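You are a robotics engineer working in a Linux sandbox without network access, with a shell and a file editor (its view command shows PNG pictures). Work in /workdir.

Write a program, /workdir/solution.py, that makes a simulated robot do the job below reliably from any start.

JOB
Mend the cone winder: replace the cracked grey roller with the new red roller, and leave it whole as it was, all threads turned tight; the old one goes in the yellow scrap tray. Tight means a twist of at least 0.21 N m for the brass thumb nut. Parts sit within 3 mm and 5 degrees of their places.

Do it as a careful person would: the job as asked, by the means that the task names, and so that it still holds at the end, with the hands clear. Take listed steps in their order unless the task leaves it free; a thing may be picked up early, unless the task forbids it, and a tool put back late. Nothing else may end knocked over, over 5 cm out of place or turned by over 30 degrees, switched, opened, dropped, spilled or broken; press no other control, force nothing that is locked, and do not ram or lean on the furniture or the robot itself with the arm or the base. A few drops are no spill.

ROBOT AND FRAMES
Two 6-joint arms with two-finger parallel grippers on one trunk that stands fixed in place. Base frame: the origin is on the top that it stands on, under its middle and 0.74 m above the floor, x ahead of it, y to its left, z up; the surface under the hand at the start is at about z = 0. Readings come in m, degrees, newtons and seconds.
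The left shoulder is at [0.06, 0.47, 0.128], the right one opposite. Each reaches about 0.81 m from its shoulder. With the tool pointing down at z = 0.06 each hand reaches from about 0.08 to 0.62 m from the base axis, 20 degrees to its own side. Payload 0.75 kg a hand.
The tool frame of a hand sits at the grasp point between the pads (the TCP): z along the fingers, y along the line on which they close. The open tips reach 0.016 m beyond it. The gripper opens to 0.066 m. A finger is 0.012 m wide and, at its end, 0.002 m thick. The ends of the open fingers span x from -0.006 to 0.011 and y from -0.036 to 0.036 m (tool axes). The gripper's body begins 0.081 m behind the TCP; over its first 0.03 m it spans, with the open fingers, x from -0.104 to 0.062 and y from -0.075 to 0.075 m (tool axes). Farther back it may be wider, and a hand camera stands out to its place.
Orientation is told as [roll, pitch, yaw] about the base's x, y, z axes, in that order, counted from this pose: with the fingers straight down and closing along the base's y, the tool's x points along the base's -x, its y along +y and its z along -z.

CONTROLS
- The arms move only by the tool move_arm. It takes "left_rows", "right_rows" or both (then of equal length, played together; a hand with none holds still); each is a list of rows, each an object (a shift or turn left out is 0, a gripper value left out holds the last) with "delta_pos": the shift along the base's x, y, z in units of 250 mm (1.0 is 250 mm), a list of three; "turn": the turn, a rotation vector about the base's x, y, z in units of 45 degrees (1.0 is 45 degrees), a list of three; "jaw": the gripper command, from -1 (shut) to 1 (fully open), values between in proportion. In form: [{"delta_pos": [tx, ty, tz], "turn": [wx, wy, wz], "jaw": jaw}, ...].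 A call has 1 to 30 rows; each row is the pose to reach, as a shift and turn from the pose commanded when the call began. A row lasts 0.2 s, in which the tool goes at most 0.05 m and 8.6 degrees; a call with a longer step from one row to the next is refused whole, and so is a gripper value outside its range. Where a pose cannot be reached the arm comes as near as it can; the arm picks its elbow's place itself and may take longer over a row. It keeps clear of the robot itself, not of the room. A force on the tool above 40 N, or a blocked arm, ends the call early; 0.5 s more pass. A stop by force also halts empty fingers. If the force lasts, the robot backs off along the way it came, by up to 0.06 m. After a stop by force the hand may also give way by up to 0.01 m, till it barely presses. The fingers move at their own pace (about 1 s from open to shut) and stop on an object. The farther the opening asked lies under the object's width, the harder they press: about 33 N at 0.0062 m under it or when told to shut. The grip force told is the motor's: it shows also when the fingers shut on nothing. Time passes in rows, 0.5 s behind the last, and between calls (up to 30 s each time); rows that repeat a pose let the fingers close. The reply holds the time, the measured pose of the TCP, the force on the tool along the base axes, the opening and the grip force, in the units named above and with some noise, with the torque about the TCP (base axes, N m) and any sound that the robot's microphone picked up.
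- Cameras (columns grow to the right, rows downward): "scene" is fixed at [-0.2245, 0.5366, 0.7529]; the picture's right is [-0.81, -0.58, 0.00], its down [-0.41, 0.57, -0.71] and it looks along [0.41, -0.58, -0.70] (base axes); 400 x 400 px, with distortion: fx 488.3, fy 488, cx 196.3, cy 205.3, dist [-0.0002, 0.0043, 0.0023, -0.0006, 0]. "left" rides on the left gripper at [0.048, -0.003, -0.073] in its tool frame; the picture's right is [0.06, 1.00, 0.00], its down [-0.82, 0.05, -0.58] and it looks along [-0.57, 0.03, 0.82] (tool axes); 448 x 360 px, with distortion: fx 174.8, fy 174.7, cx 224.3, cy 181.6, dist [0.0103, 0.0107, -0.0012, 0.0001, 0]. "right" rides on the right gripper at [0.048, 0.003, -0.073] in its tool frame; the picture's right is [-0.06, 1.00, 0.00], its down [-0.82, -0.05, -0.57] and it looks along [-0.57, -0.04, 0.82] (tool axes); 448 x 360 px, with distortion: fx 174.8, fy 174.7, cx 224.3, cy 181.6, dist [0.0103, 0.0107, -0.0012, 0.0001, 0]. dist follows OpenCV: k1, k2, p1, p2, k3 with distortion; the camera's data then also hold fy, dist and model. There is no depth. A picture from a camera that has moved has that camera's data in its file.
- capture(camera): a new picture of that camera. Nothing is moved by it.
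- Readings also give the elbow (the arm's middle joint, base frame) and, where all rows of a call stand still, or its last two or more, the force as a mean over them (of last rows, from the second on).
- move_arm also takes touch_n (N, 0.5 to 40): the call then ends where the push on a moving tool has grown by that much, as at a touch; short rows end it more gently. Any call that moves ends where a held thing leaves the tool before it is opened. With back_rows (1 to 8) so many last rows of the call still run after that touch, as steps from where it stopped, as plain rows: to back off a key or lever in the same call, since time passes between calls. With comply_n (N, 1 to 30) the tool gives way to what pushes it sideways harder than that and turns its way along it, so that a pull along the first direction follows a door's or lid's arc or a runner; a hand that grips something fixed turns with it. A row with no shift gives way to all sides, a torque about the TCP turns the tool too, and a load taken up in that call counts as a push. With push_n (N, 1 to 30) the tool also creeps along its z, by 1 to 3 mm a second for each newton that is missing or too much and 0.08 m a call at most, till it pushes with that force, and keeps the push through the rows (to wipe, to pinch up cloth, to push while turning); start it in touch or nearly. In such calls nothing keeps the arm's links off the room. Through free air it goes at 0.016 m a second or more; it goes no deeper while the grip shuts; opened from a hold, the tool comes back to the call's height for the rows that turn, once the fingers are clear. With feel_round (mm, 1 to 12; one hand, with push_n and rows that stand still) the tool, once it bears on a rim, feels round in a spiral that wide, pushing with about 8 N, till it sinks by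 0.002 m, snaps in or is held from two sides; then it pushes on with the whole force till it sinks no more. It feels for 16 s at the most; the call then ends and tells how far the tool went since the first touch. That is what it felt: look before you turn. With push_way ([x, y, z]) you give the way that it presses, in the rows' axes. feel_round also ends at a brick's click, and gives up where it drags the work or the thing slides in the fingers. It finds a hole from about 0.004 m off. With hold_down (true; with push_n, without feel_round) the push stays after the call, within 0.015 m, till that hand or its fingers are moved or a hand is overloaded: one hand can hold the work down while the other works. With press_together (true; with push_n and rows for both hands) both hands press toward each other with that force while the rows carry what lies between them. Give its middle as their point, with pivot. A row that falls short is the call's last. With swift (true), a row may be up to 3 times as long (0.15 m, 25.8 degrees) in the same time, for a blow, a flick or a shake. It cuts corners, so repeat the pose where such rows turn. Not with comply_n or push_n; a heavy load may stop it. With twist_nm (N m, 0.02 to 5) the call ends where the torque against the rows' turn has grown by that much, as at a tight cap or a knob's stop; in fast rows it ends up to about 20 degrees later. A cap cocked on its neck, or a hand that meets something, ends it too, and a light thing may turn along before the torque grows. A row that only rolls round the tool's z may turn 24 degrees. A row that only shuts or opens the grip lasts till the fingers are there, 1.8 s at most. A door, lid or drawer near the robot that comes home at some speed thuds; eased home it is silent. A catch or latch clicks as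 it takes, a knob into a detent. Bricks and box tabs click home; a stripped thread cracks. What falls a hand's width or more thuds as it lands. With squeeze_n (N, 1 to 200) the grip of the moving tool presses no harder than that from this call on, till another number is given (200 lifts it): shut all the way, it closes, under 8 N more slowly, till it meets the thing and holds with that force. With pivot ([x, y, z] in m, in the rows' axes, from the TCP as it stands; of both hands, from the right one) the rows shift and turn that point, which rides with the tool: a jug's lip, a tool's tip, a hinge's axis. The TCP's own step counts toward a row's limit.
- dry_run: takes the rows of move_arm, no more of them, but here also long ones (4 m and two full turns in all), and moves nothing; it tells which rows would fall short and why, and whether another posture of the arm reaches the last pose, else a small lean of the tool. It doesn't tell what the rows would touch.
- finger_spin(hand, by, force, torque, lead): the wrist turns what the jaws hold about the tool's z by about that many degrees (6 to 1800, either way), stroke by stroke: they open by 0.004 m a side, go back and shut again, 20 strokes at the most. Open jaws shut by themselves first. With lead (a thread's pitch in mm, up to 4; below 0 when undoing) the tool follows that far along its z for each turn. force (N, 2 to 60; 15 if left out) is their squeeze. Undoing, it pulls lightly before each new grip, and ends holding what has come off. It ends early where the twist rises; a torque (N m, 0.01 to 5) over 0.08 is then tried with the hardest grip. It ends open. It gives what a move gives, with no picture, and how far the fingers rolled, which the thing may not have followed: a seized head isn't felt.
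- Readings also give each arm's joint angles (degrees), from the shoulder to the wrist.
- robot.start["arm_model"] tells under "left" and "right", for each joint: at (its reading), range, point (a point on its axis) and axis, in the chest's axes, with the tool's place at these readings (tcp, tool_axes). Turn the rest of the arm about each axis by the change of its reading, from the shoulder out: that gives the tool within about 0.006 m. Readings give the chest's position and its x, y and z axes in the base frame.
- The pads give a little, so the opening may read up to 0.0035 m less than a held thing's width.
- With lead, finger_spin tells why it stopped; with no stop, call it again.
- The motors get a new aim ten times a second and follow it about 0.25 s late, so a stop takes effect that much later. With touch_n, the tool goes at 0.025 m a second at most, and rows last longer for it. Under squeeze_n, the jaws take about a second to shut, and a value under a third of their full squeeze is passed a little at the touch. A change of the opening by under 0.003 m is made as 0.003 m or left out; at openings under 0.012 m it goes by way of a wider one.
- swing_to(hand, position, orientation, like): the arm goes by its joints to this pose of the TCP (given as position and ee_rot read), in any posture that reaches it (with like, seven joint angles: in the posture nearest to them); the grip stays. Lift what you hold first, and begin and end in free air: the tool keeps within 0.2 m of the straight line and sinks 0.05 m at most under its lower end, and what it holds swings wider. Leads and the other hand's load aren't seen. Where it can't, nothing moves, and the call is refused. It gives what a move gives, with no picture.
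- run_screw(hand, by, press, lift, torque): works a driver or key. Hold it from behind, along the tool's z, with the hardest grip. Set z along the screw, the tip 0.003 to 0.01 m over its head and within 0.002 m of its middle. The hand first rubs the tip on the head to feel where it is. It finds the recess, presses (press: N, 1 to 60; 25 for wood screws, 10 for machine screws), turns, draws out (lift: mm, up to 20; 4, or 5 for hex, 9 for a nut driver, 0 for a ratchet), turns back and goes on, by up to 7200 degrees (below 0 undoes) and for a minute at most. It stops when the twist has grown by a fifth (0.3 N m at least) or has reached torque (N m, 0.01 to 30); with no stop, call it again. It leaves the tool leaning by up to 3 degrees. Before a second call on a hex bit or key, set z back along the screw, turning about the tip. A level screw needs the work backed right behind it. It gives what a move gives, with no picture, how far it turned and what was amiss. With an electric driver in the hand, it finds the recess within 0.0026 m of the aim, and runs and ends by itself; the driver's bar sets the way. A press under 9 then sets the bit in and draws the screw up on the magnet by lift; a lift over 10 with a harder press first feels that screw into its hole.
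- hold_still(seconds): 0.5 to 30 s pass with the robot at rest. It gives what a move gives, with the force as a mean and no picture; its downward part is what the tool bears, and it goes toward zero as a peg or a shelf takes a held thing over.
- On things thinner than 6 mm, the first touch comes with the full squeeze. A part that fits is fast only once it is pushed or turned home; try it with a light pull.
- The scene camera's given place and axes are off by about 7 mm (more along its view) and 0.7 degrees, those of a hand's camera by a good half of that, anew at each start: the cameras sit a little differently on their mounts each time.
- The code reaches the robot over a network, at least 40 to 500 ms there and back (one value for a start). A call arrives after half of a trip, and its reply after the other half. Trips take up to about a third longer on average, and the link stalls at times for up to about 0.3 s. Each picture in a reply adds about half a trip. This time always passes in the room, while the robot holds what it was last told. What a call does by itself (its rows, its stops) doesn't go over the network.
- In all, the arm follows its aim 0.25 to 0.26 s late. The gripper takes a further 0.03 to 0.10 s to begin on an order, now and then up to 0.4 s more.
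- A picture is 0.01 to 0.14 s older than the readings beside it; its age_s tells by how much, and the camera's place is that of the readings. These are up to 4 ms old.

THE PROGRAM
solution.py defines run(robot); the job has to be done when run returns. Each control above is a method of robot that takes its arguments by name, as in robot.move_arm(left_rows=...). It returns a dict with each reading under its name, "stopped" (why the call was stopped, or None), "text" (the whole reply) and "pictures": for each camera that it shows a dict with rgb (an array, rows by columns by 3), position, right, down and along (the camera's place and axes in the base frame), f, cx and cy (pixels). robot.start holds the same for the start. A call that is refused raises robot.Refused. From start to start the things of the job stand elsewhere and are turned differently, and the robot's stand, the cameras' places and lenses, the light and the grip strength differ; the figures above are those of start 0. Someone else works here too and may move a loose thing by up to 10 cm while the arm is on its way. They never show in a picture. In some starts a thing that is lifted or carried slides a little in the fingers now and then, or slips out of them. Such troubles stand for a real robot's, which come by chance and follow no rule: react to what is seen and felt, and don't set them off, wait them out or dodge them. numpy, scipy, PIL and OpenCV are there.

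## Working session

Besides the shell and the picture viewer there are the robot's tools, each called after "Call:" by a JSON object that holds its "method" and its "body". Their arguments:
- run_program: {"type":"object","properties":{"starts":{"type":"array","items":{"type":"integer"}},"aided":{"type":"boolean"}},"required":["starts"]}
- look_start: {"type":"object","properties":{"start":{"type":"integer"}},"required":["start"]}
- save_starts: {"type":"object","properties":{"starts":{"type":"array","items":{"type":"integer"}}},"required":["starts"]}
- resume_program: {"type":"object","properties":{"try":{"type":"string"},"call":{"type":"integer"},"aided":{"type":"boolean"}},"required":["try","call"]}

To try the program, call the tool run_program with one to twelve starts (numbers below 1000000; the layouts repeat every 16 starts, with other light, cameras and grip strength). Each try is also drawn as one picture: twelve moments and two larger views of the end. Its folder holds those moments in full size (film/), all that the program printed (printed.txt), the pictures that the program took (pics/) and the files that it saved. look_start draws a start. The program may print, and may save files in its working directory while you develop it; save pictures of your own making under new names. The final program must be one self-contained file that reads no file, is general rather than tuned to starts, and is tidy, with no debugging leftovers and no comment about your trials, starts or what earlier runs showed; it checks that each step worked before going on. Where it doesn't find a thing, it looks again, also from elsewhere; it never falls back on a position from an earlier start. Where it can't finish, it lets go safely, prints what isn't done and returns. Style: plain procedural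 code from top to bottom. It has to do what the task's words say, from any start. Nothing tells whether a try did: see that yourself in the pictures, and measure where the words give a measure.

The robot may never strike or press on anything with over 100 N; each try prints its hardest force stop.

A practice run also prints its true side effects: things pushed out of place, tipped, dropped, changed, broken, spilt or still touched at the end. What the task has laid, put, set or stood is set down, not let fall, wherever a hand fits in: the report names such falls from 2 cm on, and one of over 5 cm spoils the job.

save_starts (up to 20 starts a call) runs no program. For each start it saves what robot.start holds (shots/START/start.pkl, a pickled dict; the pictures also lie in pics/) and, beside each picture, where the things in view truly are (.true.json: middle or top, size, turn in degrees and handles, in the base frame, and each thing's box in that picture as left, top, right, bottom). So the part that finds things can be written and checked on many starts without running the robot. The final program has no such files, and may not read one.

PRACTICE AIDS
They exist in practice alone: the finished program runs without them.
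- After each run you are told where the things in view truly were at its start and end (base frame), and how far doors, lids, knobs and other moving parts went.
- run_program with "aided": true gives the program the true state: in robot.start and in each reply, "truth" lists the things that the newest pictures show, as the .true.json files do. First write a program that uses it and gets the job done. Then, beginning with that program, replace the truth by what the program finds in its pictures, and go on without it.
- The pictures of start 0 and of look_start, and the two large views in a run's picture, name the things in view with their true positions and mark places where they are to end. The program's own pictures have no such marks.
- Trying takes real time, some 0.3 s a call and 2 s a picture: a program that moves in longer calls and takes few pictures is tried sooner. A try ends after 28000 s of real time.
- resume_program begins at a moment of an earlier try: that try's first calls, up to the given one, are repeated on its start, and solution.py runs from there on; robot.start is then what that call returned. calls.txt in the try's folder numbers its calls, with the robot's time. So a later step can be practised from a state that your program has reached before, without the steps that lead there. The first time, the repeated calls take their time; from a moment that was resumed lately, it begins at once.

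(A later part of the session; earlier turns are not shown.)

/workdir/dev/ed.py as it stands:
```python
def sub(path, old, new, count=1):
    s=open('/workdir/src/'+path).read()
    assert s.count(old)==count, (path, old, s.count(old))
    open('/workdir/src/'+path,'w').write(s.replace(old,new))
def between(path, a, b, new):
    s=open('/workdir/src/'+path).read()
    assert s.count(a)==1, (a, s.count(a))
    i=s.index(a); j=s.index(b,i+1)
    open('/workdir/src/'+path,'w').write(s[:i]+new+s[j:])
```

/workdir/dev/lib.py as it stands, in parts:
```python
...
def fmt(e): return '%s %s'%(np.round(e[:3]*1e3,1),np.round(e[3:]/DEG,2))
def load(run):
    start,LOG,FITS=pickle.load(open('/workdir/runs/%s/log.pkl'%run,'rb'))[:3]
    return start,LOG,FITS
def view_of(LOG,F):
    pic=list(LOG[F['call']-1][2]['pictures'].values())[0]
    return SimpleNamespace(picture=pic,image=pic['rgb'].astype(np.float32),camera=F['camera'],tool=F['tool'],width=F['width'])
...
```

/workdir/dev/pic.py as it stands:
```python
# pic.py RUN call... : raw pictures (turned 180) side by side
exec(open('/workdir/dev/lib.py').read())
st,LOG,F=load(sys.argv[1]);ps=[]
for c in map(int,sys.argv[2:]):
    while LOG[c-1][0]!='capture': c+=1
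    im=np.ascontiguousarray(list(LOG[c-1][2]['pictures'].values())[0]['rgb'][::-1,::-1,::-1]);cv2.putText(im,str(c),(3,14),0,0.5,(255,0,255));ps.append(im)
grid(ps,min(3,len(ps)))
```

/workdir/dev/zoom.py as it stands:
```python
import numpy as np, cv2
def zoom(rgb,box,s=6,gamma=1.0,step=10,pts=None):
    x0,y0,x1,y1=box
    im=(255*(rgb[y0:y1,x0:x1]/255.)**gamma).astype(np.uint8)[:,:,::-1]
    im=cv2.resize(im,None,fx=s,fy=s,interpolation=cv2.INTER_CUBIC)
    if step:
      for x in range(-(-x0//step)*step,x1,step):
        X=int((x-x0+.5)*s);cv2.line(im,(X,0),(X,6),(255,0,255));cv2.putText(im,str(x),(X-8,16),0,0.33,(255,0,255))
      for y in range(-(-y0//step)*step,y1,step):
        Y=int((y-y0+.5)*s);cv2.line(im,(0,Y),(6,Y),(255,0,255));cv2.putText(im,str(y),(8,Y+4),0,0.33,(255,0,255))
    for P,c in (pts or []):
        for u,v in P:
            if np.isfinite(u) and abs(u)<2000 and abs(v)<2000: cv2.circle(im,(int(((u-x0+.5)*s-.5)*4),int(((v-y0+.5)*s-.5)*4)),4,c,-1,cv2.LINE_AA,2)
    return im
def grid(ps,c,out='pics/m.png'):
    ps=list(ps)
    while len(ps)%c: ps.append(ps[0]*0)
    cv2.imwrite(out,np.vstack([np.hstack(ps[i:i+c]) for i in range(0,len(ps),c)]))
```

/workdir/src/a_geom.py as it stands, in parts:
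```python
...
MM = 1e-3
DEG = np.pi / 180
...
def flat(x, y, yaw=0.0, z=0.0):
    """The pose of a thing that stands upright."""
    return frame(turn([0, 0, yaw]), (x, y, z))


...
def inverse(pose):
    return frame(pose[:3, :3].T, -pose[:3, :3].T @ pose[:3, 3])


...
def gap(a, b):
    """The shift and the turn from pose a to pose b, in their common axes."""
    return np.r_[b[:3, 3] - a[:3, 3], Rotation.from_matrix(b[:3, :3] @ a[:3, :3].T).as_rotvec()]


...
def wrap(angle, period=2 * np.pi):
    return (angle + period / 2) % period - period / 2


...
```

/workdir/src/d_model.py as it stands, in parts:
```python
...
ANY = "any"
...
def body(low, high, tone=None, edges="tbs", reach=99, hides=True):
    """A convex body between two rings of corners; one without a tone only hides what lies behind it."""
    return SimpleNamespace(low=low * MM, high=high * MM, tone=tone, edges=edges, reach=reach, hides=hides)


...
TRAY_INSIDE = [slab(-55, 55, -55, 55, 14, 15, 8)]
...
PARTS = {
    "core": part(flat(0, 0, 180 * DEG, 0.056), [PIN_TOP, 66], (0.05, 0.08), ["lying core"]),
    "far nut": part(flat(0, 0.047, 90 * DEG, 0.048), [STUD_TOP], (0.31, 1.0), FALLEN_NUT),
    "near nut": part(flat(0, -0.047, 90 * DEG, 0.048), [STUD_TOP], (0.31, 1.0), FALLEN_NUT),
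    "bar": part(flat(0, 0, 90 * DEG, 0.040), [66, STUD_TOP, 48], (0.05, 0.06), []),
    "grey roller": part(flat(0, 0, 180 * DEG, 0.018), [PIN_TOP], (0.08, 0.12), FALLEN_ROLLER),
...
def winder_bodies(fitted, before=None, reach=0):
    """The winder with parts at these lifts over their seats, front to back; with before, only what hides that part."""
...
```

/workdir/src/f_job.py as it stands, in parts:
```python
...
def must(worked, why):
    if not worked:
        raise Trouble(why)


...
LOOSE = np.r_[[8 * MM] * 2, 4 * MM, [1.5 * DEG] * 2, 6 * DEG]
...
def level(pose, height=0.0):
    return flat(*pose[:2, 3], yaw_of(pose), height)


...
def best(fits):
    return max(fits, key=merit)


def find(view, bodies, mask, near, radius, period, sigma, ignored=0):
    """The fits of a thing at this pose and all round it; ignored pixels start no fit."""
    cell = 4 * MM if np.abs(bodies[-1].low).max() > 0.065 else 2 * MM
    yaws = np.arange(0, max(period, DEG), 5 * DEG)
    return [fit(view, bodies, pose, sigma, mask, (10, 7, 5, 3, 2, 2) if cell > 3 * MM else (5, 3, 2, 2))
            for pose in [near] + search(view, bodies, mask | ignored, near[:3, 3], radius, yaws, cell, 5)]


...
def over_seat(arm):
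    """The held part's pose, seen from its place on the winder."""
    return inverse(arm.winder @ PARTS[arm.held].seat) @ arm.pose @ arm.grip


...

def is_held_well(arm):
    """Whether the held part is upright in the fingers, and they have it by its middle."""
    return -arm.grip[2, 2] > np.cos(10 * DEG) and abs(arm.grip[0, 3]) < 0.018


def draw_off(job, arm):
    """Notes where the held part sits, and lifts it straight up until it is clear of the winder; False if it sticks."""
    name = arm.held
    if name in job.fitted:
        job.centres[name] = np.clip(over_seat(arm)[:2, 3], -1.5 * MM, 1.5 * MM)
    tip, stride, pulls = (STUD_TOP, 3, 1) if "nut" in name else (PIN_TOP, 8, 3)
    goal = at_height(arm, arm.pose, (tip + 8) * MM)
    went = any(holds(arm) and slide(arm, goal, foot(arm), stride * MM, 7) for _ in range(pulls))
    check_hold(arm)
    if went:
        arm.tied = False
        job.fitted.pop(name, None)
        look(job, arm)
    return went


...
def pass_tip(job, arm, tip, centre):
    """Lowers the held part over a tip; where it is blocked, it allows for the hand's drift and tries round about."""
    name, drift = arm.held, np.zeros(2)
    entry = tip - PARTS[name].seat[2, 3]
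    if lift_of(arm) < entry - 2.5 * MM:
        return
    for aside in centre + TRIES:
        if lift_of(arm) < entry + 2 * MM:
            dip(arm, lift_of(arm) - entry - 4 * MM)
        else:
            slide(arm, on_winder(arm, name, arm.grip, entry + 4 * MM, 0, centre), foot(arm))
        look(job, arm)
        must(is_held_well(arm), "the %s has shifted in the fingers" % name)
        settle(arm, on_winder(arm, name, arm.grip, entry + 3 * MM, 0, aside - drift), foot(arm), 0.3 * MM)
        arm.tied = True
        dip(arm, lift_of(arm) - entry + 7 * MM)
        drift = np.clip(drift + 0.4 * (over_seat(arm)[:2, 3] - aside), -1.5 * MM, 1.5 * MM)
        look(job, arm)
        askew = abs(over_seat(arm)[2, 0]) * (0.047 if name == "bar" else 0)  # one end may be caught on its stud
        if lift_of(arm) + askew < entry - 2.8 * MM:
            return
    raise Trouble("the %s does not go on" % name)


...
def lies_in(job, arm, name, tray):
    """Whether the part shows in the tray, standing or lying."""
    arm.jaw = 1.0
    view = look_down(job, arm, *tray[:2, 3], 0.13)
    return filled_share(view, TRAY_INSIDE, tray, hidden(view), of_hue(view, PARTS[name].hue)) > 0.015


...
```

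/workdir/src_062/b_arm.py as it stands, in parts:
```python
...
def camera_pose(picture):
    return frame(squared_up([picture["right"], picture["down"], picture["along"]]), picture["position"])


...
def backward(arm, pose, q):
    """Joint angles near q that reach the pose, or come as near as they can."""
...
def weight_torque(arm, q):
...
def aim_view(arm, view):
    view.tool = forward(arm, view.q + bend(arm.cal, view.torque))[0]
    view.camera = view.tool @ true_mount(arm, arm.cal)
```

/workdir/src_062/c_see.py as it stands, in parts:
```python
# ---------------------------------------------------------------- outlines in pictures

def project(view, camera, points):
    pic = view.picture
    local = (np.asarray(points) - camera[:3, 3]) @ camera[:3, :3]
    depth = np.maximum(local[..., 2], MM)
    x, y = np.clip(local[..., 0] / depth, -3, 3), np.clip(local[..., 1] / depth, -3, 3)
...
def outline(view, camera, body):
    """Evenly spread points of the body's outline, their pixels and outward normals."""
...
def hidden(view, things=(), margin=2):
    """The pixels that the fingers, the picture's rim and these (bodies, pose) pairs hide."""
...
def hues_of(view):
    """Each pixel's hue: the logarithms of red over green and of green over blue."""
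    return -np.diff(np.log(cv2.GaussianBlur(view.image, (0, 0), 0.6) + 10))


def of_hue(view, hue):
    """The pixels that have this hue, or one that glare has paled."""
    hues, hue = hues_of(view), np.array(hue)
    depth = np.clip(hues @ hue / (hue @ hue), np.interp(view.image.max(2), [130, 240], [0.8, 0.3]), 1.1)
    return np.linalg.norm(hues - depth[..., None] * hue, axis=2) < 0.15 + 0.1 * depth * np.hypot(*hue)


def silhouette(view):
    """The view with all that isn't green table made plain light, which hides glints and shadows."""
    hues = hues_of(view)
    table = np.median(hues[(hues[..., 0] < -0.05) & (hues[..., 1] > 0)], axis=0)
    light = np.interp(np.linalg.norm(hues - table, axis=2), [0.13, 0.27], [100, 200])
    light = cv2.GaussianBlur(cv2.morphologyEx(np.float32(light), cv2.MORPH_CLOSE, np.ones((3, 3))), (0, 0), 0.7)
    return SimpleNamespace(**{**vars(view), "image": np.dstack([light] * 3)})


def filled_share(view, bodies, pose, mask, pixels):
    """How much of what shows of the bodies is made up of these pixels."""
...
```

```bash
cd /workdir; awk '$1>=615 && $1<=647' runs/065_start62/trace.txt | cut -c1-170; python3 dev/pic.py 065_start62 644 647 649; cp pics/m.png pics/m1.png;  python3 dev/pic.py 065_start63 530 532 534; python3 -c "
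from PIL import Image
a=Image.open('pics/m1.png');b=Image.open('pics/m.png');c=Image.new('RGB',(max(a.width,b.width),a.height+b.height));c.paste(a,(0,0));c.paste(b,(0,a.height));c.save('pics/m2.png')"
```

```text
 619   slide True [0.1 0.6 0.9 | 0.8 0.2 0.1] w 31.1 F [  3 -15   2] b 0.0 Tz 0.01
 622   settle True [-0.0 0.2 0.6 | 0.8 -0.0 -0.0]
 624   grip False f1037 0.46/53 [-14.7 0.2 3.6 | 0.2 22.8 -0.1]
 624   look f1038 1.00/231 W [176.7 -102.9 0.7 | -0.2 0.3 -99.2] held 0.46/53 grip [-14.7 0.2 3.6 | 0.2 22.8 -0.1] seat [-0.1 -0.0 0.5 | -0.2 0.0 -159.3]
 624   draw_off 
 636    slide True [-0.3 1.0 -0.7 | 0.3 0.5 0.2] w 14.3 F [-2 14 -9] b 0.0 Tz -0.03
 637    look f1040 1.00/271 W [175.8 -103.3 0.1 | 0.1 0.1 -99.4] held 0.92/107 grip [-15.8 -0.1 3.6 | 0.1 22.6 -0.0] seat [0.5 -1.0 91.3 | -0.5 -0.2 -159.3]
 639  !! DROP grey roller at [113. 220.  32.]
 641  XX go_over: the grey roller slipped
 641 recover ['grey roller']
 642 scrap ['grey roller']
 647  in tray False
 647  take_from_table ['grey roller']
 647   locate ['grey roller']
 647    close_in ['grey roller']
```

View /workdir/pics/m2.png

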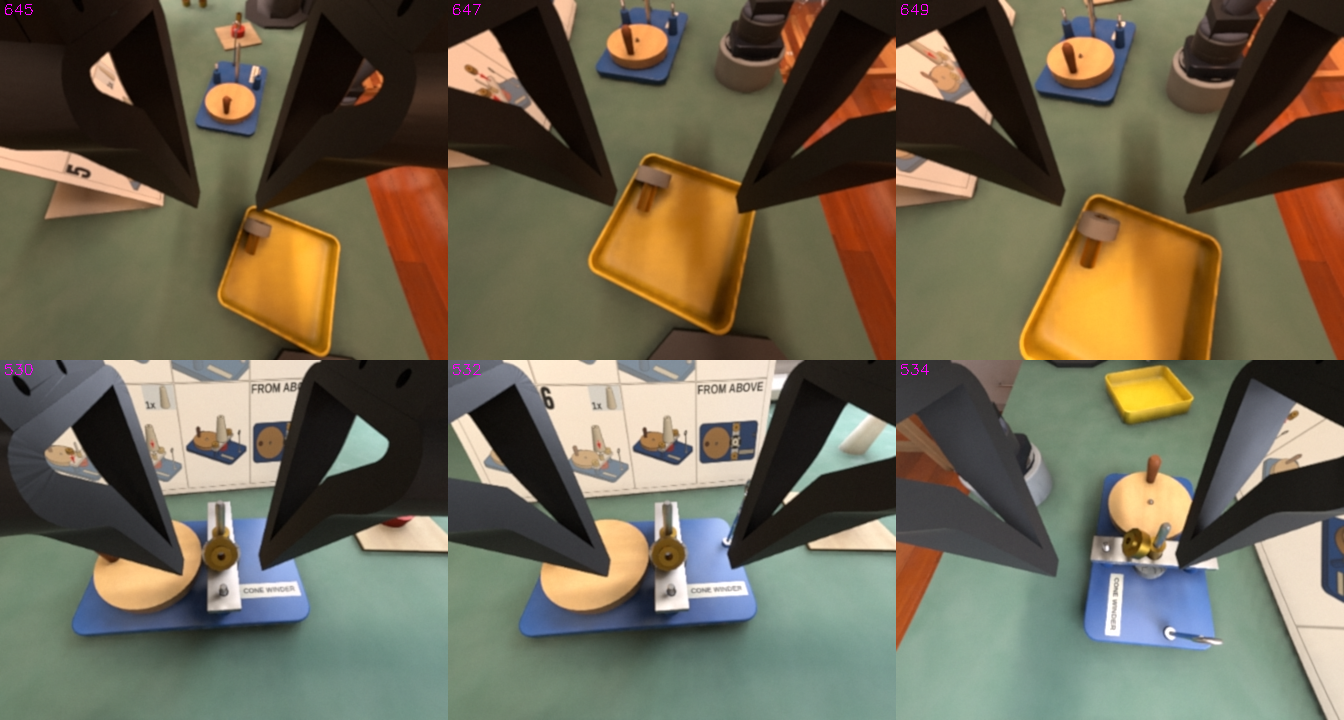

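```bash
cd /workdir; cat > dev/cast.py <<'E'
exec(open('/workdir/dev/lib.py').read())
def tab(rgb):
    h=hues_of(SimpleNamespace(image=rgb.astype(np.float32)));g=h[...,1]-h[...,0]
    sel=(g>0.25)&(h[...,0]<0.15)&(h[...,1]<0.7)&(rgb.max(2)>50)&(rgb.max(2)<250)
    return np.median(h[sel],0),sel.mean()
seen=set()
for r in sorted(glob.glob('runs/0[3-6]*_start*')):
    s=int(r.split('start')[1])
    if s in seen or s<24: continue
    try: L=pickle.load(open(r+'/log.pkl','rb'))
    except Exception: continue
    if 'rgb' not in L[0]['pictures']['left']: continue
    seen.add(s);o=[]
    for side in('right','left'):
        t,f=tab(L[0]['pictures'][side]['rgb'])
        P=[l[2]['pictures'][side]['rgb'] for l in L[1] if l[0]=='capture' and side in l[2]['pictures']]
        a=np.array([tab(p)[0] for p in P[::max(1,len(P)//10)]]) if P else np.zeros((1,2))
        o.append('%s %.2f | %s sd %s'%(t,f,a.mean(0),a.std(0)))
    print(s,'  ||  '.join(o))
E
python3 dev/cast.py
```

```text
30 [-0.15  0.17] 0.36 | [-0.14  0.18] sd [0.   0.01]  ||  [-0.17  0.17] 0.29 | [-0.17  0.16] sd [0.   0.01]
31 [-0.14  0.21] 0.38 | [-0.13  0.22] sd [0.01 0.01]  ||  [-0.14  0.23] 0.32 | [-0.15  0.22] sd [0.01 0.01]
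25 [-0.16  0.18] 0.35 | [-0.18  0.16] sd [0.03 0.05]  ||  [-0.15  0.21] 0.35 | [-0.17  0.19] sd [0.01 0.01]
27 [-0.22  0.13] 0.37 | [-0.22  0.14] sd [0.01 0.01]  ||  [-0.19  0.19] 0.30 | [-0.19  0.18] sd [0.01 0.01]
24 [-0.21  0.11] 0.29 | [-0.21  0.11] sd [0.01 0.  ]  ||  [-0.17  0.18] 0.27 | [-0.17  0.18] sd [0. 0.]
26 [-0.15  0.2 ] 0.31 | [-0.15  0.2 ] sd [0.02 0.02]  ||  [-0.13  0.23] 0.32 | [0. 0.] sd [0. 0.]
28 [-0.21  0.1 ] 0.32 | [-0.2   0.13] sd [0.01 0.03]  ||  [-0.12  0.21] 0.36 | [-0.13  0.18] sd [0.01 0.02]
29 [-0.17  0.2 ] 0.36 | [-0.18  0.2 ] sd [0.01 0.01]  ||  [-0.13  0.21] 0.26 | [-0.13  0.2 ] sd [0. 0.]
32 [-0.16  0.18] 0.30 | [-0.17  0.18] sd [0.   0.01]  ||  [-0.15  0.17] 0.38 | [-0.16  0.16] sd [0. 0.]
33 [-0.18  0.14] 0.36 | [-0.17  0.17] sd [0.01 0.02]  ||  [-0.15  0.23] 0.31 | [-0.17  0.21] sd [0.02 0.02]
34 [-0.12  0.21] 0.34 | [-0.13  0.22] sd [0.01 0.  ]  ||  [-0.15  0.2 ] 0.34 | [-0.15  0.19] sd [0. 0.]
35 [-0.17  0.21] 0.38 | [-0.17  0.21] sd [0.01 0.  ]  ||  [-0.15  0.22] 0.27 | [-0.15  0.21] sd [0.   0.01]
36 [-0.08  0.25] 0.33 | [-0.08  0.24] sd [0.02 0.02]  ||  [-0.08  0.27] 0.38 | [-0.09  0.27] sd [0. 0.]
37 [-0.17  0.16] 0.31 | [-0.17  0.17] sd [0.01 0.01]  ||  [-0.14  0.19] 0.39 | [-0.15  0.18] sd [0.01 0.01]
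38 [-0.19  0.15] 0.33 | [-0.18  0.18] sd [0.02 0.03]  ||  [-0.15  0.21] 0.34 | [-0.17  0.2 ] sd [0.01 0.01]
39 [-0.2   0.18] 0.37 | [-0.2   0.18] sd [0. 0.]  ||  [-0.15  0.21] 0.30 | [-0.16  0.21] sd [0.01 0.  ]
40 [-0.22  0.17] 0.33 | [-0.22  0.18] sd [0.01 0.  ]  ||  [-0.17  0.17] 0.29 | [-0.18  0.16] sd [0.01 0.01]
41 [-0.16  0.15] 0.27 | [-0.16  0.15] sd [0.02 0.02]  ||  [-0.14  0.19] 0.34 | [-0.15  0.17] sd [0.01 0.01]
42 [-0.14  0.21] 0.35 | [-0.14  0.21] sd [0.01 0.01]  ||  [-0.12  0.24] 0.32 | [-0.12  0.23] sd [0. 0.]
43 [-0.22  0.14] 0.38 | [-0.21  0.15] sd [0.01 0.01]  ||  [-0.16  0.21] 0.31 | [-0.17  0.19] sd [0.01 0.02]
44 [-0.18  0.14] 0.31 | [-0.18  0.14] sd [0.01 0.  ]  ||  [-0.19  0.15] 0.39 | [-0.2   0.14] sd [0.01 0.01]
45 [-0.18  0.19] 0.38 | [-0.19  0.2 ] sd [0. 0.]  ||  [-0.18  0.21] 0.28 | [0. 0.] sd [0. 0.]
46 [-0.15  0.16] 0.40 | [-0.15  0.16] sd [0. 0.]  ||  [-0.14  0.17] 0.31 | [0. 0.] sd [0. 0.]
47 [-0.14  0.2 ] 0.35 | [-0.15  0.2 ] sd [0.01 0.  ]  ||  [-0.2   0.19] 0.31 | [-0.2   0.19] sd [0. 0.]
48 [-0.09  0.23] 0.30 | [-0.09  0.23] sd [0.01 0.01]  ||  [-0.22  0.19] 0.40 | [-0.23  0.19] sd [0. 0.]
49 [-0.11  0.23] 0.35 | [-0.11  0.23] sd [0. 0.]  ||  [-0.13  0.23] 0.32 | [-0.14  0.22] sd [0. 0.]
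50 [-0.21  0.15] 0.39 | [-0.21  0.14] sd [0.   0.01]  ||  [-0.16  0.17] 0.35 | [-0.17  0.16] sd [0.01 0.01]
51 [-0.19  0.14] 0.44 | [-0.19  0.13] sd [0.   0.01]  ||  [-0.3   0.07] 0.38 | [-0.3   0.06] sd [0. 0.]
52 [-0.22  0.13] 0.34 | [-0.21  0.15] sd [0.01 0.02]  ||  [-0.15  0.21] 0.36 | [-0.16  0.19] sd [0.01 0.01]
53 [-0.21  0.16] 0.31 | [-0.19  0.18] sd [0.02 0.03]  ||  [-0.14  0.2 ] 0.38 | [-0.15  0.18] sd [0.01 0.02]
54 [-0.16  0.18] 0.29 | [-0.15  0.19] sd [0.01 0.  ]  ||  [-0.19  0.14] 0.29 | [-0.2   0.13] sd [0.01 0.01]
55 [-0.16  0.2 ] 0.19 | [-0.16  0.19] sd [0.01 0.02]  ||  [-0.08  0.25] 0.27 | [-0.09  0.23] sd [0.01 0.01]
56 [-0.11  0.19] 0.25 | [-0.1   0.19] sd [0.01 0.01]  ||  [-0.12  0.22] 0.27 | [-0.13  0.2 ] sd [0.01 0.01]
57 [-0.12  0.22] 0.31 | [-0.12  0.21] sd [0.01 0.  ]  ||  [-0.12  0.2 ] 0.35 | [0. 0.] sd [0. 0.]
58 [-0.2  0.1] 0.32 | [-0.19  0.11] sd [0.02 0.04]  ||  [-0.17  0.15] 0.31 | [-0.18  0.13] sd [0.01 0.02]
59 [-0.23  0.13] 0.36 | [-0.24  0.12] sd [0.01 0.02]  ||  [-0.2   0.17] 0.29 | [-0.21  0.14] sd [0.01 0.01]
60 [-0.19  0.14] 0.35 | [-0.19  0.14] sd [0.01 0.01]  ||  [-0.18  0.18] 0.36 | [-0.19  0.17] sd [0.01 0.01]
61 [-0.21  0.14] 0.40 | [-0.21  0.13] sd [0. 0.]  ||  [-0.18  0.13] 0.28 | [-0.19  0.12] sd [0.   0.01]
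62 [-0.25  0.08] 0.46 | [-0.24  0.11] sd [0.01 0.03]  ||  [0.02 0.29] 0.27 | [0.01 0.28] sd [0.01 0.01]
63 [-0.19  0.08] 0.19 | [-0.18  0.09] sd [0.01 0.02]  ||  [-0.15  0.21] 0.26 | [0. 0.] sd [0. 0.]
64 [-0.18  0.19] 0.33 | [-0.19  0.18] sd [0.02 0.02]  ||  [-0.16  0.19] 0.39 | [-0.18  0.17] sd [0.01 0.01]
```

```bash
cd /workdir; cat > dev/tray1.py <<'E'
exec(open('/workdir/dev/lib.py').read())
import re
def view_at(arm,pic,width):
    q=backward(arm,camera_pose(pic)@inverse(arm.mount),arm.q)
    v=SimpleNamespace(picture=pic,image=pic['rgb'].astype(np.float32),q=q,torque=weight_torque(arm,q),width=width);aim_view(arm,v);return v
out=[]
for r in sorted(glob.glob('runs/057_*')+glob.glob('runs/06[125]_*')):
    L=pickle.load(open(r+'/log.pkl','rb'))
    for l in open(r+'/trace.txt'):
        if 'in tray' in l:
            c=int(l.split()[0]);d=[s for s in L[3] if s[0]<=c][-1][2];arm=SimpleNamespace(**d['left'])
            Fs=[F for F in L[2] if F['nb']==1 and c-14<F['call']<c and F['count']>60]
            if not Fs: continue
            F=max(Fs,key=lambda F:(F['call'],F['count']))
            v=view_at(arm,L[1][c-1][2]['pictures']['left'],0.066)
            out.append('%s:%s %.3f'%(r[-2:],l.split()[-1][0],filled_share(v,TRAY_INSIDE,F['pose'],hidden(v),of_hue(v,PARTS['grey roller'].hue))))
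print(' '.join(out))
E
python3 dev/tray1.py
python3 - <<'E'
exec(open('/workdir/dev/ed.py').read())
sub('c_see.py','''    """Each pixel's hue: the logarithms of red over green and of green over blue."""
    return -np.diff(np.log(cv2.GaussianBlur(view.image, (0, 0), 0.6) + 10))
''','''    """Each pixel's hue, the logarithms of red over green and of green over blue, less the cast seen on the table."""
    light = cv2.GaussianBlur(view.image, (0, 0), 0.6)
    hues = -np.diff(np.log(light + 10))
    green = (hues[..., 1] - hues[..., 0] > 0.2) & (hues < [0.15, 0.6]).all(2) & (light[..., 1] > 50)
    cast = np.median(np.r_[hues[green], [TABLE_HUE]], axis=0) - TABLE_HUE
    return hues - cast * np.interp(light.mean(2, keepdims=True), [225, 250], [1, 0])
''')
sub('c_see.py','''    hues = hues_of(view)
    table = np.median(hues[(hues[..., 0] < -0.05) & (hues[..., 1] > 0)], axis=0)
    light = np.interp(np.linalg.norm(hues - table, axis=2), [0.13, 0.27], [100, 200])
''','''    light = np.interp(np.linalg.norm(hues_of(view) - TABLE_HUE, axis=2), [0.13, 0.27], [100, 200])
''')
sub('c_see.py','''# ---------------------------------------------------------------- outlines in pictures

''','''# ---------------------------------------------------------------- outlines in pictures

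TABLE_HUE = (-0.165, 0.18)


''')
E
python3 dev/tray1.py
```

```text
32:T 0.063 33:T 0.051 34:T 0.055 35:T 0.043 36:T 0.027 37:T 0.063 38:T 0.062 39:T 0.057 22:T 0.054 35:T 0.043 36:T 0.025 40:T 0.063 41:T 0.066 42:T 0.056 43:T 0.052 44:T 0.063 47:T 0.063 48:T 0.062 49:T 0.039 50:T 0.064 51:T 0.067 52:T 0.053 53:T 0.058 54:T 0.062 55:T 0.019 56:T 0.038 58:F 0.000 58:T 0.068 60:T 0.066 61:T 0.022 62:F 0.010 62:F 0.007 62:F 0.007 62:F 0.004 62:F 0.005 64:T 0.041
32:T 0.061 33:T 0.058 34:T 0.057 35:T 0.053 36:T 0.056 37:T 0.064 38:T 0.064 39:T 0.062 22:T 0.056 35:T 0.055 36:T 0.055 40:T 0.062 41:T 0.067 42:T 0.066 43:T 0.057 44:T 0.054 47:T 0.063 48:T 0.061 49:T 0.054 50:T 0.061 51:T 0.044 52:T 0.057 53:T 0.060 54:T 0.056 55:T 0.055 56:T 0.051 58:F 0.000 58:T 0.065 60:T 0.065 61:T 0.017 62:F 0.029 62:F 0.025 62:F 0.024 62:F 0.025 62:F 0.025 64:T 0.041
```

```bash
cd /workdir; cat > dev/tray2.py <<'E'
exec(open('/workdir/dev/lib.py').read())
out=[]
for r in sorted(glob.glob('runs/057_*')+glob.glob('runs/06[125]_*')):
    L=pickle.load(open(r+'/log.pkl','rb'))
    S=[s for s in L[3] if s[1]=='scrap']
    if not S: continue
    c0=S[0][0];Fs=[F for F in L[2] if F['nb']==1 and c0<F['call']<c0+8 and F['count']>60]
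    if not Fs: continue
    F=max(Fs,key=lambda F:(-F['call'],F['count']));v=view_of(L[1],F)
    out.append('%s:%.3f'%(r[-2:],filled_share(v,TRAY_INSIDE,F['pose'],hidden(v),of_hue(v,PARTS['grey roller'].hue))))
print(' '.join(out))
E
python3 dev/tray2.py; awk '($1>=269 && $1<=325) || ($1>=828 && $1<=862)' runs/065_start60/trace.txt | grep -v "close_in" | cut -c1-170 | head -70
```

```text
32:0.000 33:0.000 34:0.000 35:0.000 36:0.000 37:0.000 38:0.000 39:0.000 22:0.000 35:0.000 36:0.000 40:0.000 41:0.000 42:0.000 43:0.000 44:0.000 47:0.000 48:0.000 49:0.000 50:0.000 51:0.000 52:0.000 53:0.000 54:0.000 55:0.000 56:0.000 58:0.000 59:0.000 60:0.000 61:0.000 62:0.000 64:0.000
 269   !! DROP far nut at [ 193. -249.   27.]
 271   XX go_over: the far nut slipped
 271 recover ['far nut']
 272 park ['far nut']
 272  take_from_table ['far nut']
 272   locate ['far nut']
 275     loose far nut [ 197 -218    0] 1 f367 0.96/43; far nut [ 197 -224    0] 1 f317 0.79/38 
 279     loose upturned nut [ 196 -220    2] -3 f489 0.86/64; far nut [ 197 -224    0] 1 f445 0.86/59 
 280     reach yaw 109 tilt 0
 284     loose far nut [ 197 -223   -1] -1 f524 0.91/74; upturned nut [ 197 -223    2] -1 f530 0.69/65 
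 290   slide False [0.3 0.7 -0.0 | 0.1 -0.1 0.2] w 42.8 F [-4 -3  9] b 5.2 Tz 0.05
 290   XX take_from_table: the hand did not get down to the far nut
 290 recover ['far nut']
 290 park ['far nut']
 290  take_from_table ['far nut']
 290   locate ['far nut']
 293     loose upturned nut [ 198 -222    5] 2 f629 0.92/54; far nut [ 197 -224    2] 0 f602 0.84/43 
 296     loose far nut [ 198 -222    1] 2 f681 0.92/61; far nut [ 197 -224    1] 1 f682 0.85/58 
 299     loose far nut [ 197 -224    1] -1 f761 0.95/77; upturned nut [ 197 -224    4] -1 f767 0.73/69 
 304   slide True [-0.3 -0.3 -0.5 | 0.1 0.3 0.3] w 42.8 F [1 3 5] b 0.2 Tz 0.03
 305   settle True [0.2 -0.3 -0.2 | 0.0 0.1 -0.3]
 308  grip True f839 1.00/70 [1.0 0.2 -1.2 | 0.0 -0.2 -0.3]
 308  set_down ['far nut']
 310   carried at 31
 316   slide False [-0.9 0.3 -8.6 | 0.3 0.6 0.1] w 25.5 F [-15   0  15] b 15.3 Tz 0.03
 319  stands f842 0.46/37 [-0.1 -2.6 2.4 | 1.0 0.1 -0.5]
 319 park ['near nut']
 319  unscrew ['near nut']
 323   look f843 0.73/201 W [164.0 -21.7 0.2 | 0.1 0.2 -122.9]
 325   look f844 0.66/169 W [163.8 -21.8 0.3 | 0.1 0.1 -122.9]
 828   !! DROP red roller at [ 135. -144.  114.]
 830   XX go_over: the red roller slipped
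 830 recover ['red roller']
 833  look f1792 0.96/190 W [163.3 -24.7 0.4 | 0.2 -0.1 -121.7]
 835  look f1793 0.97/311 W [162.8 -24.5 0.6 | 0.2 -0.0 -121.6]
 835  seat red roller f1797 0.00/0 False
 835 refit ['red roller']
 835  take_from_table ['red roller']
 835   locate ['red roller']
 837     loose  none, best ['f1828 0.28/18 [ 135 -133   32]', 'f1854 0.23/17 [ 121 -161    3]']
 840    loose red roller [ 118 -220    2] -1 f1889 0.93/77 
 842     loose red roller [ 118 -218    4] 0 f1979 0.95/76; red roller [ 118 -218    4] -1 f1978 0.94/75 
 845     loose red roller [ 118 -218    5] 0 f2008 0.89/86; red roller [ 118 -218    5] 0 f2009 0.89/85 
 848     loose red roller [ 118 -218    6] 0 f2039 0.94/109; red roller [ 118 -218    6] 1 f2038 0.94/108 
 853   slide True [0.1 0.2 0.3 | 0.4 0.2 0.1] w 30.9 F [2 3 7] b 1.1 Tz 0.01
 853   settle True [0.1 0.2 0.3 | 0.4 0.2 0.1]
 856  grip True f2068 0.96/77 [1.4 0.0 1.5 | 0.2 -0.5 0.1]
 856  put_on 
 858   carried at 111
 859   look f2070 1.00/188 W [163.2 -24.5 0.3 | 0.2 -0.0 -121.7] held 0.99/80 grip [1.4 0.1 1.7 | 0.2 -0.7 0.1] seat [-0.3 0.1 92.7 | -0.1 0.1 0.2]
 859   pass_tip 
 860    slide True [-0.5 -1.8 0.1 | -0.1 0.1 -0.1] w 15.3 F [1 5 6] b 0.0 Tz 0.01
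 861    look f2072 1.00/187 W [163.3 -24.2 0.3 | 0.2 -0.1 -121.7] held 0.99/80 grip [1.4 0.1 1.7 | 0.2 -0.8 0.1] seat [2.0 0.5 86.9 | -0.0 -0.3 0.1]
```

```bash
cd /workdir; awk '($1>=912 && $1<=990) || ($1>=1650 && $1<=1780)' runs/065_start60/trace.txt | grep -v "close_in\|settle True\|locate\|set_down" | cut -c1-150 | head -75
```

```text
 913  grip True f2099 0.94/244 [-0.1 -0.2 1.3 | -0.4 -0.5 -0.1]
 913  put_on 
 915   !! move_arm t=1615.7 stopped=stopped in row 21 (right hand): the held thing left the tool; the commanded pose is now the measured one stopped i
 915   XX go_over: the bar slipped
 915 recover ['bar']
 916 refit ['bar']
 916  take_from_table ['bar']
 919     loose bar [ 207 -374   -1] 72 f2117 1.00/165; bar [ 209 -364   -1] 72 f2101 0.61/96 
 920     reach yaw 72 tilt 0
 923     loose bar [ 206 -373   -1] 72 f2156 1.00/203; bar [ 207 -373   -1] 73 f2155 0.99/202 
 924     reach yaw 72 tilt 0
 926     loose bar [ 206 -373   -1] 72 f2162 0.96/235; bar [ 206 -373   -1] 72 f2161 0.96/235 
 927     reach yaw 72 tilt 0
 931   slide True [0.2 0.6 -0.1 | 0.1 -0.1 -0.2] w 40.8 F [1 2 8] b 0.0 Tz 0.01
 935  grip True f2167 0.88/233 [0.6 -0.1 0.1 | -0.1 -0.3 0.3]
 935  put_on 
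 937   carried at 110
 938   look f2169 1.00/269 W [163.3 -24.0 0.3 | 0.2 0.1 -121.5] held 0.89/232 grip [0.7 -0.1 0.1 | 0.1 -0.5 0.1] seat [1.5 -1.4 70.0 | -0.6 -0.7 -0.3]
 938   pass_tip 
 943    slide True [0.2 1.1 2.5 | -0.0 -0.2 -0.2] w 25.2 F [1 6 6] b 0.7 Tz 0.01
 944    look f2171 1.00/318 W [162.9 -24.0 0.7 | 0.1 0.0 -121.5] held 0.87/229 grip [0.7 -0.1 -0.0 | 0.2 -0.6 0.1] seat [2.1 0.5 27.0 | 0.1 -0.1 0.2]
 950    dip 9.9 -> [1.0 0.8 25.0 | -0.2 -0.4 0.3] w 25.2 F [ 0 -4  8] b 4.4 Tz 0.03
 951    look f2173 0.99/317 W [163.1 -24.2 0.5 | 0.1 0.0 -121.5] held 0.89/233 grip [0.7 -0.1 0.0 | 0.3 -0.6 0.0] seat [0.6 0.8 25.2 | -0.1 -0.5 0.3]
 952    dip -4.8 -> [0.3 1.1 31.8 | 0.5 -0.5 0.3] w 25.2 F [ 3  8 -5] b -0.3 Tz 0.01
 953    look f2175 1.00/327 W [163.1 -24.0 0.6 | 0.1 0.1 -121.5] held 0.89/233 grip [0.6 -0.1 -0.0 | 0.3 -0.7 0.1] seat [0.5 1.0 31.7 | 0.5 -0.5 0.4]
 961    dip 11.3 -> [1.6 0.6 24.9 | -0.6 -0.1 0.1] w 25.2 F [-2 -9  6] b 4.7 Tz 0.04
 962    look f2177 1.00/314 W [163.0 -24.1 0.5 | 0.1 0.0 -121.5] held 0.85/224 grip [0.6 -0.1 -0.2 | 0.4 -0.7 0.0] seat [1.6 0.7 24.8 | -0.5 -0.1 0.0]
 963    dip -5.2 -> [1.1 1.7 32.0 | 0.3 0.1 -0.0] w 25.2 F [ 1  7 -6] b 0.0 Tz 0.02
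 964    look f2179 0.99/320 W [163.2 -24.1 0.6 | 0.2 0.1 -121.5] held 0.85/223 grip [0.7 -0.1 -0.2 | 0.5 -0.7 0.0] seat [1.1 1.6 32.0 | 0.4 0.2 -0.0]
 973    dip 11.7 -> [1.2 1.6 25.0 | -0.4 -0.1 0.0] w 25.2 F [ -3 -10   4] b 3.3 Tz 0.02
 974    look f2181 0.99/313 W [163.1 -24.1 0.6 | 0.1 0.0 -121.5] held 0.85/224 grip [0.7 -0.1 -0.2 | 0.6 -0.6 -0.0] seat [1.1 1.6 24.9 | -0.3 -0.2 0.0
 975    dip -5.1 -> [0.8 2.1 32.7 | 0.6 -0.0 0.1] w 25.2 F [ 2 10 -4] b 0.0 Tz 0.00
 976    look f2183 1.00/323 W [163.2 -24.2 0.6 | 0.2 0.1 -121.5] held 0.85/223 grip [0.6 -0.1 -0.2 | 0.7 -0.7 -0.0] seat [0.8 2.3 32.7 | 0.5 0.0 0.1]
 985    dip 9.6 -> [1.5 0.2 24.9 | 0.0 0.1 0.1] w 25.2 F [-1 -6  5] b 2.7 Tz 0.01
 986    look f2185 0.98/310 W [163.0 -23.8 0.4 | 0.1 0.1 -121.5] held 0.86/226 grip [0.7 -0.1 -0.2 | 0.8 -0.6 -0.0] seat [1.7 -0.0 25.0 | 0.2 0.0 0.1]
 987    dip -5.0 -> [1.7 -0.1 32.2 | 0.8 0.1 0.0] w 25.2 F [ 2  8 -4] b 0.0 Tz 0.00
 988    look f2187 0.99/322 W [163.1 -24.3 0.6 | 0.2 0.2 -121.5] held 0.88/231 grip [0.6 -0.0 -0.0 | 0.8 -0.6 -0.0] seat [1.5 0.3 32.1 | 0.7 0.2 0.1]
1652   !! move_arm t=2926.7 stopped=stopped in row 18 (right hand): the held thing left the tool; the commanded pose is now the measured one stopped i
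1652   XX go_over: the core slipped
1652 recover ['core']
1655  look f2404 1.00/262 W [163.4 -28.3 0.3 | 0.1 -0.1 -121.4]
1657  look f2405 1.00/311 W [163.5 -28.1 0.4 | 0.1 -0.1 -121.4]
1657  seat core f2411 0.17/26 False
1657 refit ['core']
1657  take_from_table ['core']
1659     loose  none, best ['f2435 0.73/19 [162 -24  -2]', 'f2431 0.46/31 [138 -52   2]']
1662    loose lying core [ 279 -113   -7] -27 f2503 1.00/103; lying core [ 279 -113   -7] -27 f2504 1.00/103 
1664     loose lying core [ 275 -112   -2] -27 f2544 1.00/92; lying core [ 275 -112   -2] -27 f2538 0.99/91 
1665     reach yaw -27 tilt 30
1669     loose lying core [ 271 -110    3] -27 f2617 0.98/121; lying core [ 271 -110    3] -27 f2599 0.97/118 
1670     reach yaw -27 tilt 30
1672     loose lying core [ 276 -112    0] -27 f2647 0.97/161; lying core [ 276 -112   -1] -27 f2670 0.94/156 
1673     reach yaw -27 tilt 30
1678   slide True [-0.5 0.8 1.1 | -0.5 -0.2 -0.3] w 56.8 F [ 2 11  1] b 0.9 Tz -0.11
1684  lay_on_turning_spot ['core']
1687    carried at 25
1694    slide False [-0.9 0.2 -7.8 | -0.1 0.1 0.0] w 34.3 F [-19  10   6] b 5.6 Tz -0.20
1696  take_from_table ['core']
1699     loose lying core [ 509 -621   -5] 92 f2690 1.00/96; lying core [ 509 -621   -5] 92 f2692 1.00/96 
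1702     loose lying core [ 509 -621   -4] 93 f2709 1.00/132; lying core [ 509 -621   -4] 93 f2707 0.99/128 
1705     loose lying core [ 509 -621   -3] 93 f2725 0.98/157; lying core [ 509 -621   -3] 93 f2726 0.98/157 
1711   slide True [0.7 0.3 0.3 | 0.4 0.2 0.3] w 56.1 F [3 0 5] b 0.0 Tz -0.27
1716  lay_on_turning_spot ['core']
1718    carried at 27
1725    slide False [-0.7 -0.0 -7.5 | -0.3 0.0 0.1] w 35.4 F [-20  12   4] b 2.7 Tz -0.22
1727  take_from_table ['core']
1730     loose core [ 501 -643    3] 2 f2741 0.57/62 
1734     loose core [ 501 -644    0] -1 f2758 0.72/79; core [ 501 -644    0] 1 f2759 0.72/79 
1737     loose core [ 501 -643   -1] 0 f2777 0.80/109; core [ 501 -643   -1] -2 f2776 0.79/108 
1743   slide True [0.5 0.2 0.9 | 0.1 0.2 0.1] w 55.1 F [13 -4  3] b 0.0 Tz 0.00
1748  grip True f2794 0.96/137 [0.2 0.3 -0.6 | 0.4 -0.0 -0.1]
1748  put_on 
1751   carried at 105
1752   look f2796 1.00/155 W [163.6 -28.0 0.4 | 0.2 -0.0 -121.3] held 0.91/128 grip [0.1 0.2 -5.0 | 0.2 0.0 -0.1] seat [-2.6 -1.6 45.1 | -0.7 1.3 0.3]
1752   pass_tip 
```

```bash
cd /workdir; python3 dev/pic.py 065_start60 275 293 819 822 840 1662
```

```text
(no output)
```

View /workdir/pics/m.png

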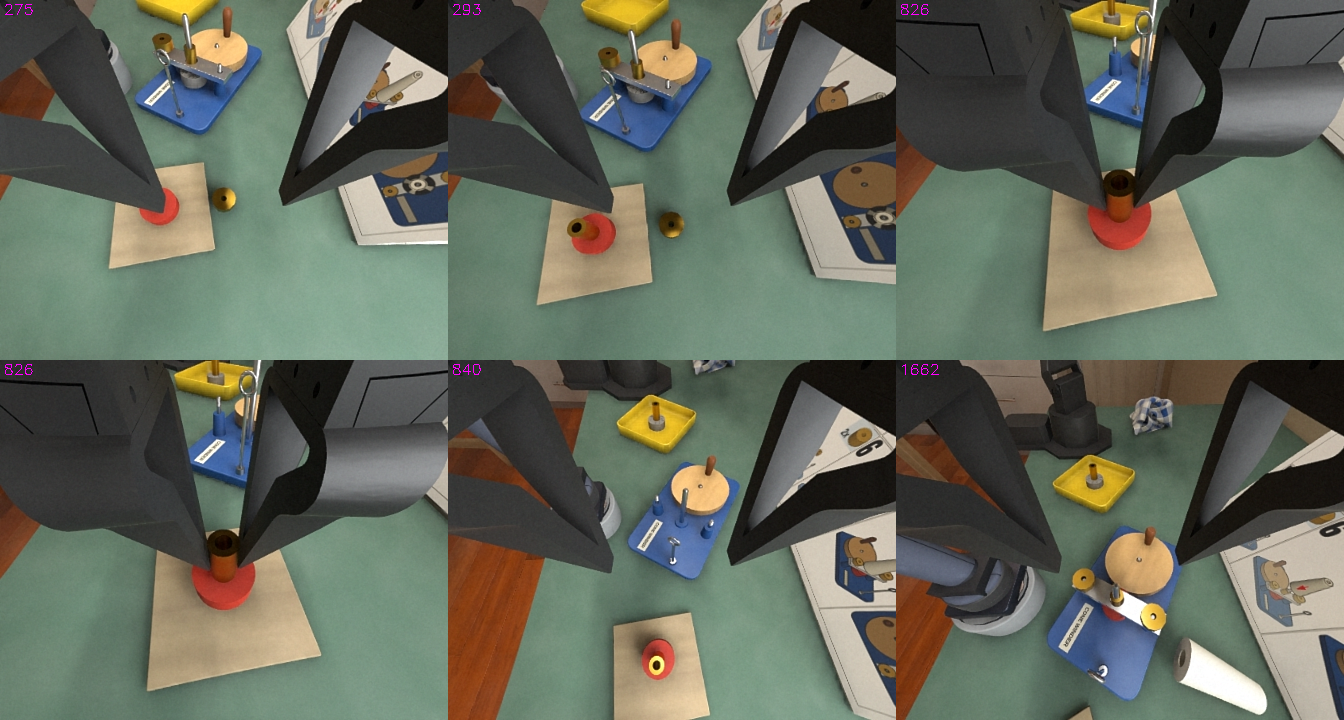

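```bash
cd /workdir; python3 dev/pic.py 065_start60 848 859 919 938 1140 1650; grep -n "carried at\|put_on\|screw_on\|refit" runs/065_start60/trace.txt | awk '$2>840' | cut -c1-80 | tr '\n' ';'
```

```text
314: 856  put_on ;315: 858   carried at 111;329: 894 refit ['bar'];342: 913  put_on ;346: 916 refit ['bar'];359: 935  put_on ;360: 937   carried at 110;448:1102  carried at 118;450:1103 refit ['bar'];451:1104  put_on ;452:1105   carried at 108;530:1251 screw_on ['far nut'];540:1272  put_on ;541:1275   carried at 72;597:1447 screw_on ['near nut'];607:1467  put_on ;608:1470   carried at 109;664:1629 refit ['core'];674:1649  put_on ;681:1657 refit ['core'];698:1687    carried at 25;710:1718    carried at 27;721:1748  put_on ;722:1751   carried at 105;737:1775 refit ['core'];
```

View /workdir/pics/m.png

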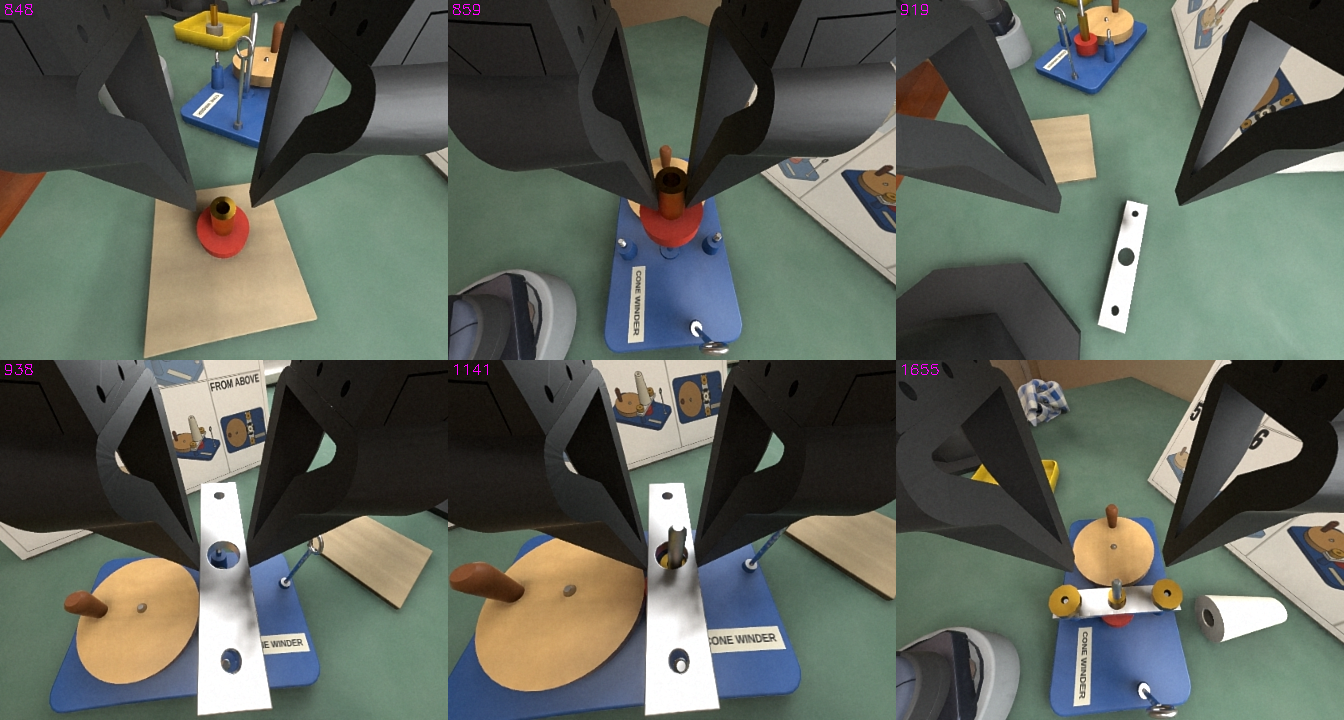

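```bash
cd /workdir; python3 - <<'E'
exec(open('/workdir/dev/ed.py').read())
sub('f_job.py','''    if name in job.fitted:
        job.centres[name] = np.clip(over_seat(arm)[:2, 3], -1.5 * MM, 1.5 * MM)
''','''    if name in job.fitted:
        job.centres.setdefault(name, np.clip(over_seat(arm)[:2, 3], -1.2 * MM, 1.2 * MM))
''')
sub('f_job.py','''def is_held_well(arm):
    """Whether the held part is upright in the fingers, and they have it by its middle."""
    return -arm.grip[2, 2] > np.cos(10 * DEG) and abs(arm.grip[0, 3]) < 0.018
''','''def is_held_well(arm, leeway=1.0):
    """Whether the held part is upright in the fingers, and they have it by its middle."""
    return -arm.grip[2, 2] > np.cos(leeway * 7 * DEG) and abs(arm.grip[0, 3]) < leeway * 0.013
''')
sub('f_job.py','must(is_held_well(arm), "the %s has shifted','must(is_held_well(arm, 1.6), "the %s has shifted')
sub('f_job.py','PARTS[name].hue)) > 0.015','PARTS[name].hue)) > 0.006')
E
cat > dev/leaf1.py <<'E'
exec(open('/workdir/dev/lib.py').read())
import json,time,re
def leaflet(top):
    return [body(*[np.array([[210,a,z],[-210,a,z],[-210,b,z],[210,b,z]],float) for a,b,z in ((96.5,-96.5,0),(top+0.5,top-0.5,265))],ANY)]
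def truth(s):
    t={x['name']:x for x in json.load(open(f'shots/{s%16}/pics/000_scene.true.json'))['things']}
    return [flat(*t[n]['centre'][:2],t[n]['yaw']*DEG) for n in('bridge bar','cone winder leaflet')]
ims=[]
for r in sorted(glob.glob('runs/062_*')+glob.glob('runs/065_*'))[:int(sys.argv[2])]:
    L=pickle.load(open(r+'/log.pkl','rb'));S=[s for s in L[3] if s[1]=='choose_spots'][0];arm=SimpleNamespace(**S[2]['right'])
    F=[F for F in L[2] if F['call']==S[0]][0];v=view_of(L[1],F);W,T=truth(int(r.split('start')[1]));T=level(arm.winder)@inverse(W)@T
    sh=leaflet(float(sys.argv[1]));t=time.time();mask=hidden(v,[(winder_bodies(S[2]['fitted']),arm.winder)])
    f=best(find(v,sh,mask,flat(0.425,-0.06,-90*DEG),0.12,np.pi,LOOSE));p=f.pose
    e=gap(np.eye(4),inverse(T)@p);e[5]=wrap(e[5],np.pi)
    print(r[-2:],'%.2f/%d'%(f.share,f.count),fmt(e),'%.1fs'%(time.time()-t))
    im=v.picture['rgb'].copy()
    for pose,col in((T,(0,255,0)),(p,(255,0,255))):
        _,px,_=outline(v,inverse(pose)@v.camera,sh[0])
        for x,y in px.round().astype(int):
            if 0<=x<448 and 0<=y<360: cv2.circle(im,(int(x),int(y)),1,col,-1)
    ims.append(im)
cv2.imwrite('pics/m.png',np.vstack([np.hstack(ims[k:k+3]) for k in(0,3)])[...,::-1])
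E
python3 dev/leaf1.py 0 8
```

```text
45 0.66/73 [-1.4  2.4 -3.3] [-1.95 -0.7  -0.9 ] 0.3s
46 0.71/59 [23.5 -3.   3.1] [-2.99 -3.28  1.27] 0.2s
47 0.76/113 [-2.4  3.6 -5. ] [-0.55 -2.4   0.54] 0.2s
48 0.68/104 [-1.7  4.6 -3.9] [-0.58 -1.72  0.16] 0.2s
49 0.61/102 [ 1.5  1.7 -3.6] [-0.9  -0.81 -0.2 ] 0.2s
50 0.68/69 [-0.   0.9 -1. ] [-1.96 -0.92 -0.84] 0.2s
51 0.80/65 [23.6  0.3  3.1] [-2.77 -2.94  0.86] 0.2s
52 0.73/93 [-2.5  3.1 -2.3] [ 0.28 -0.51  0.37] 0.2s
```

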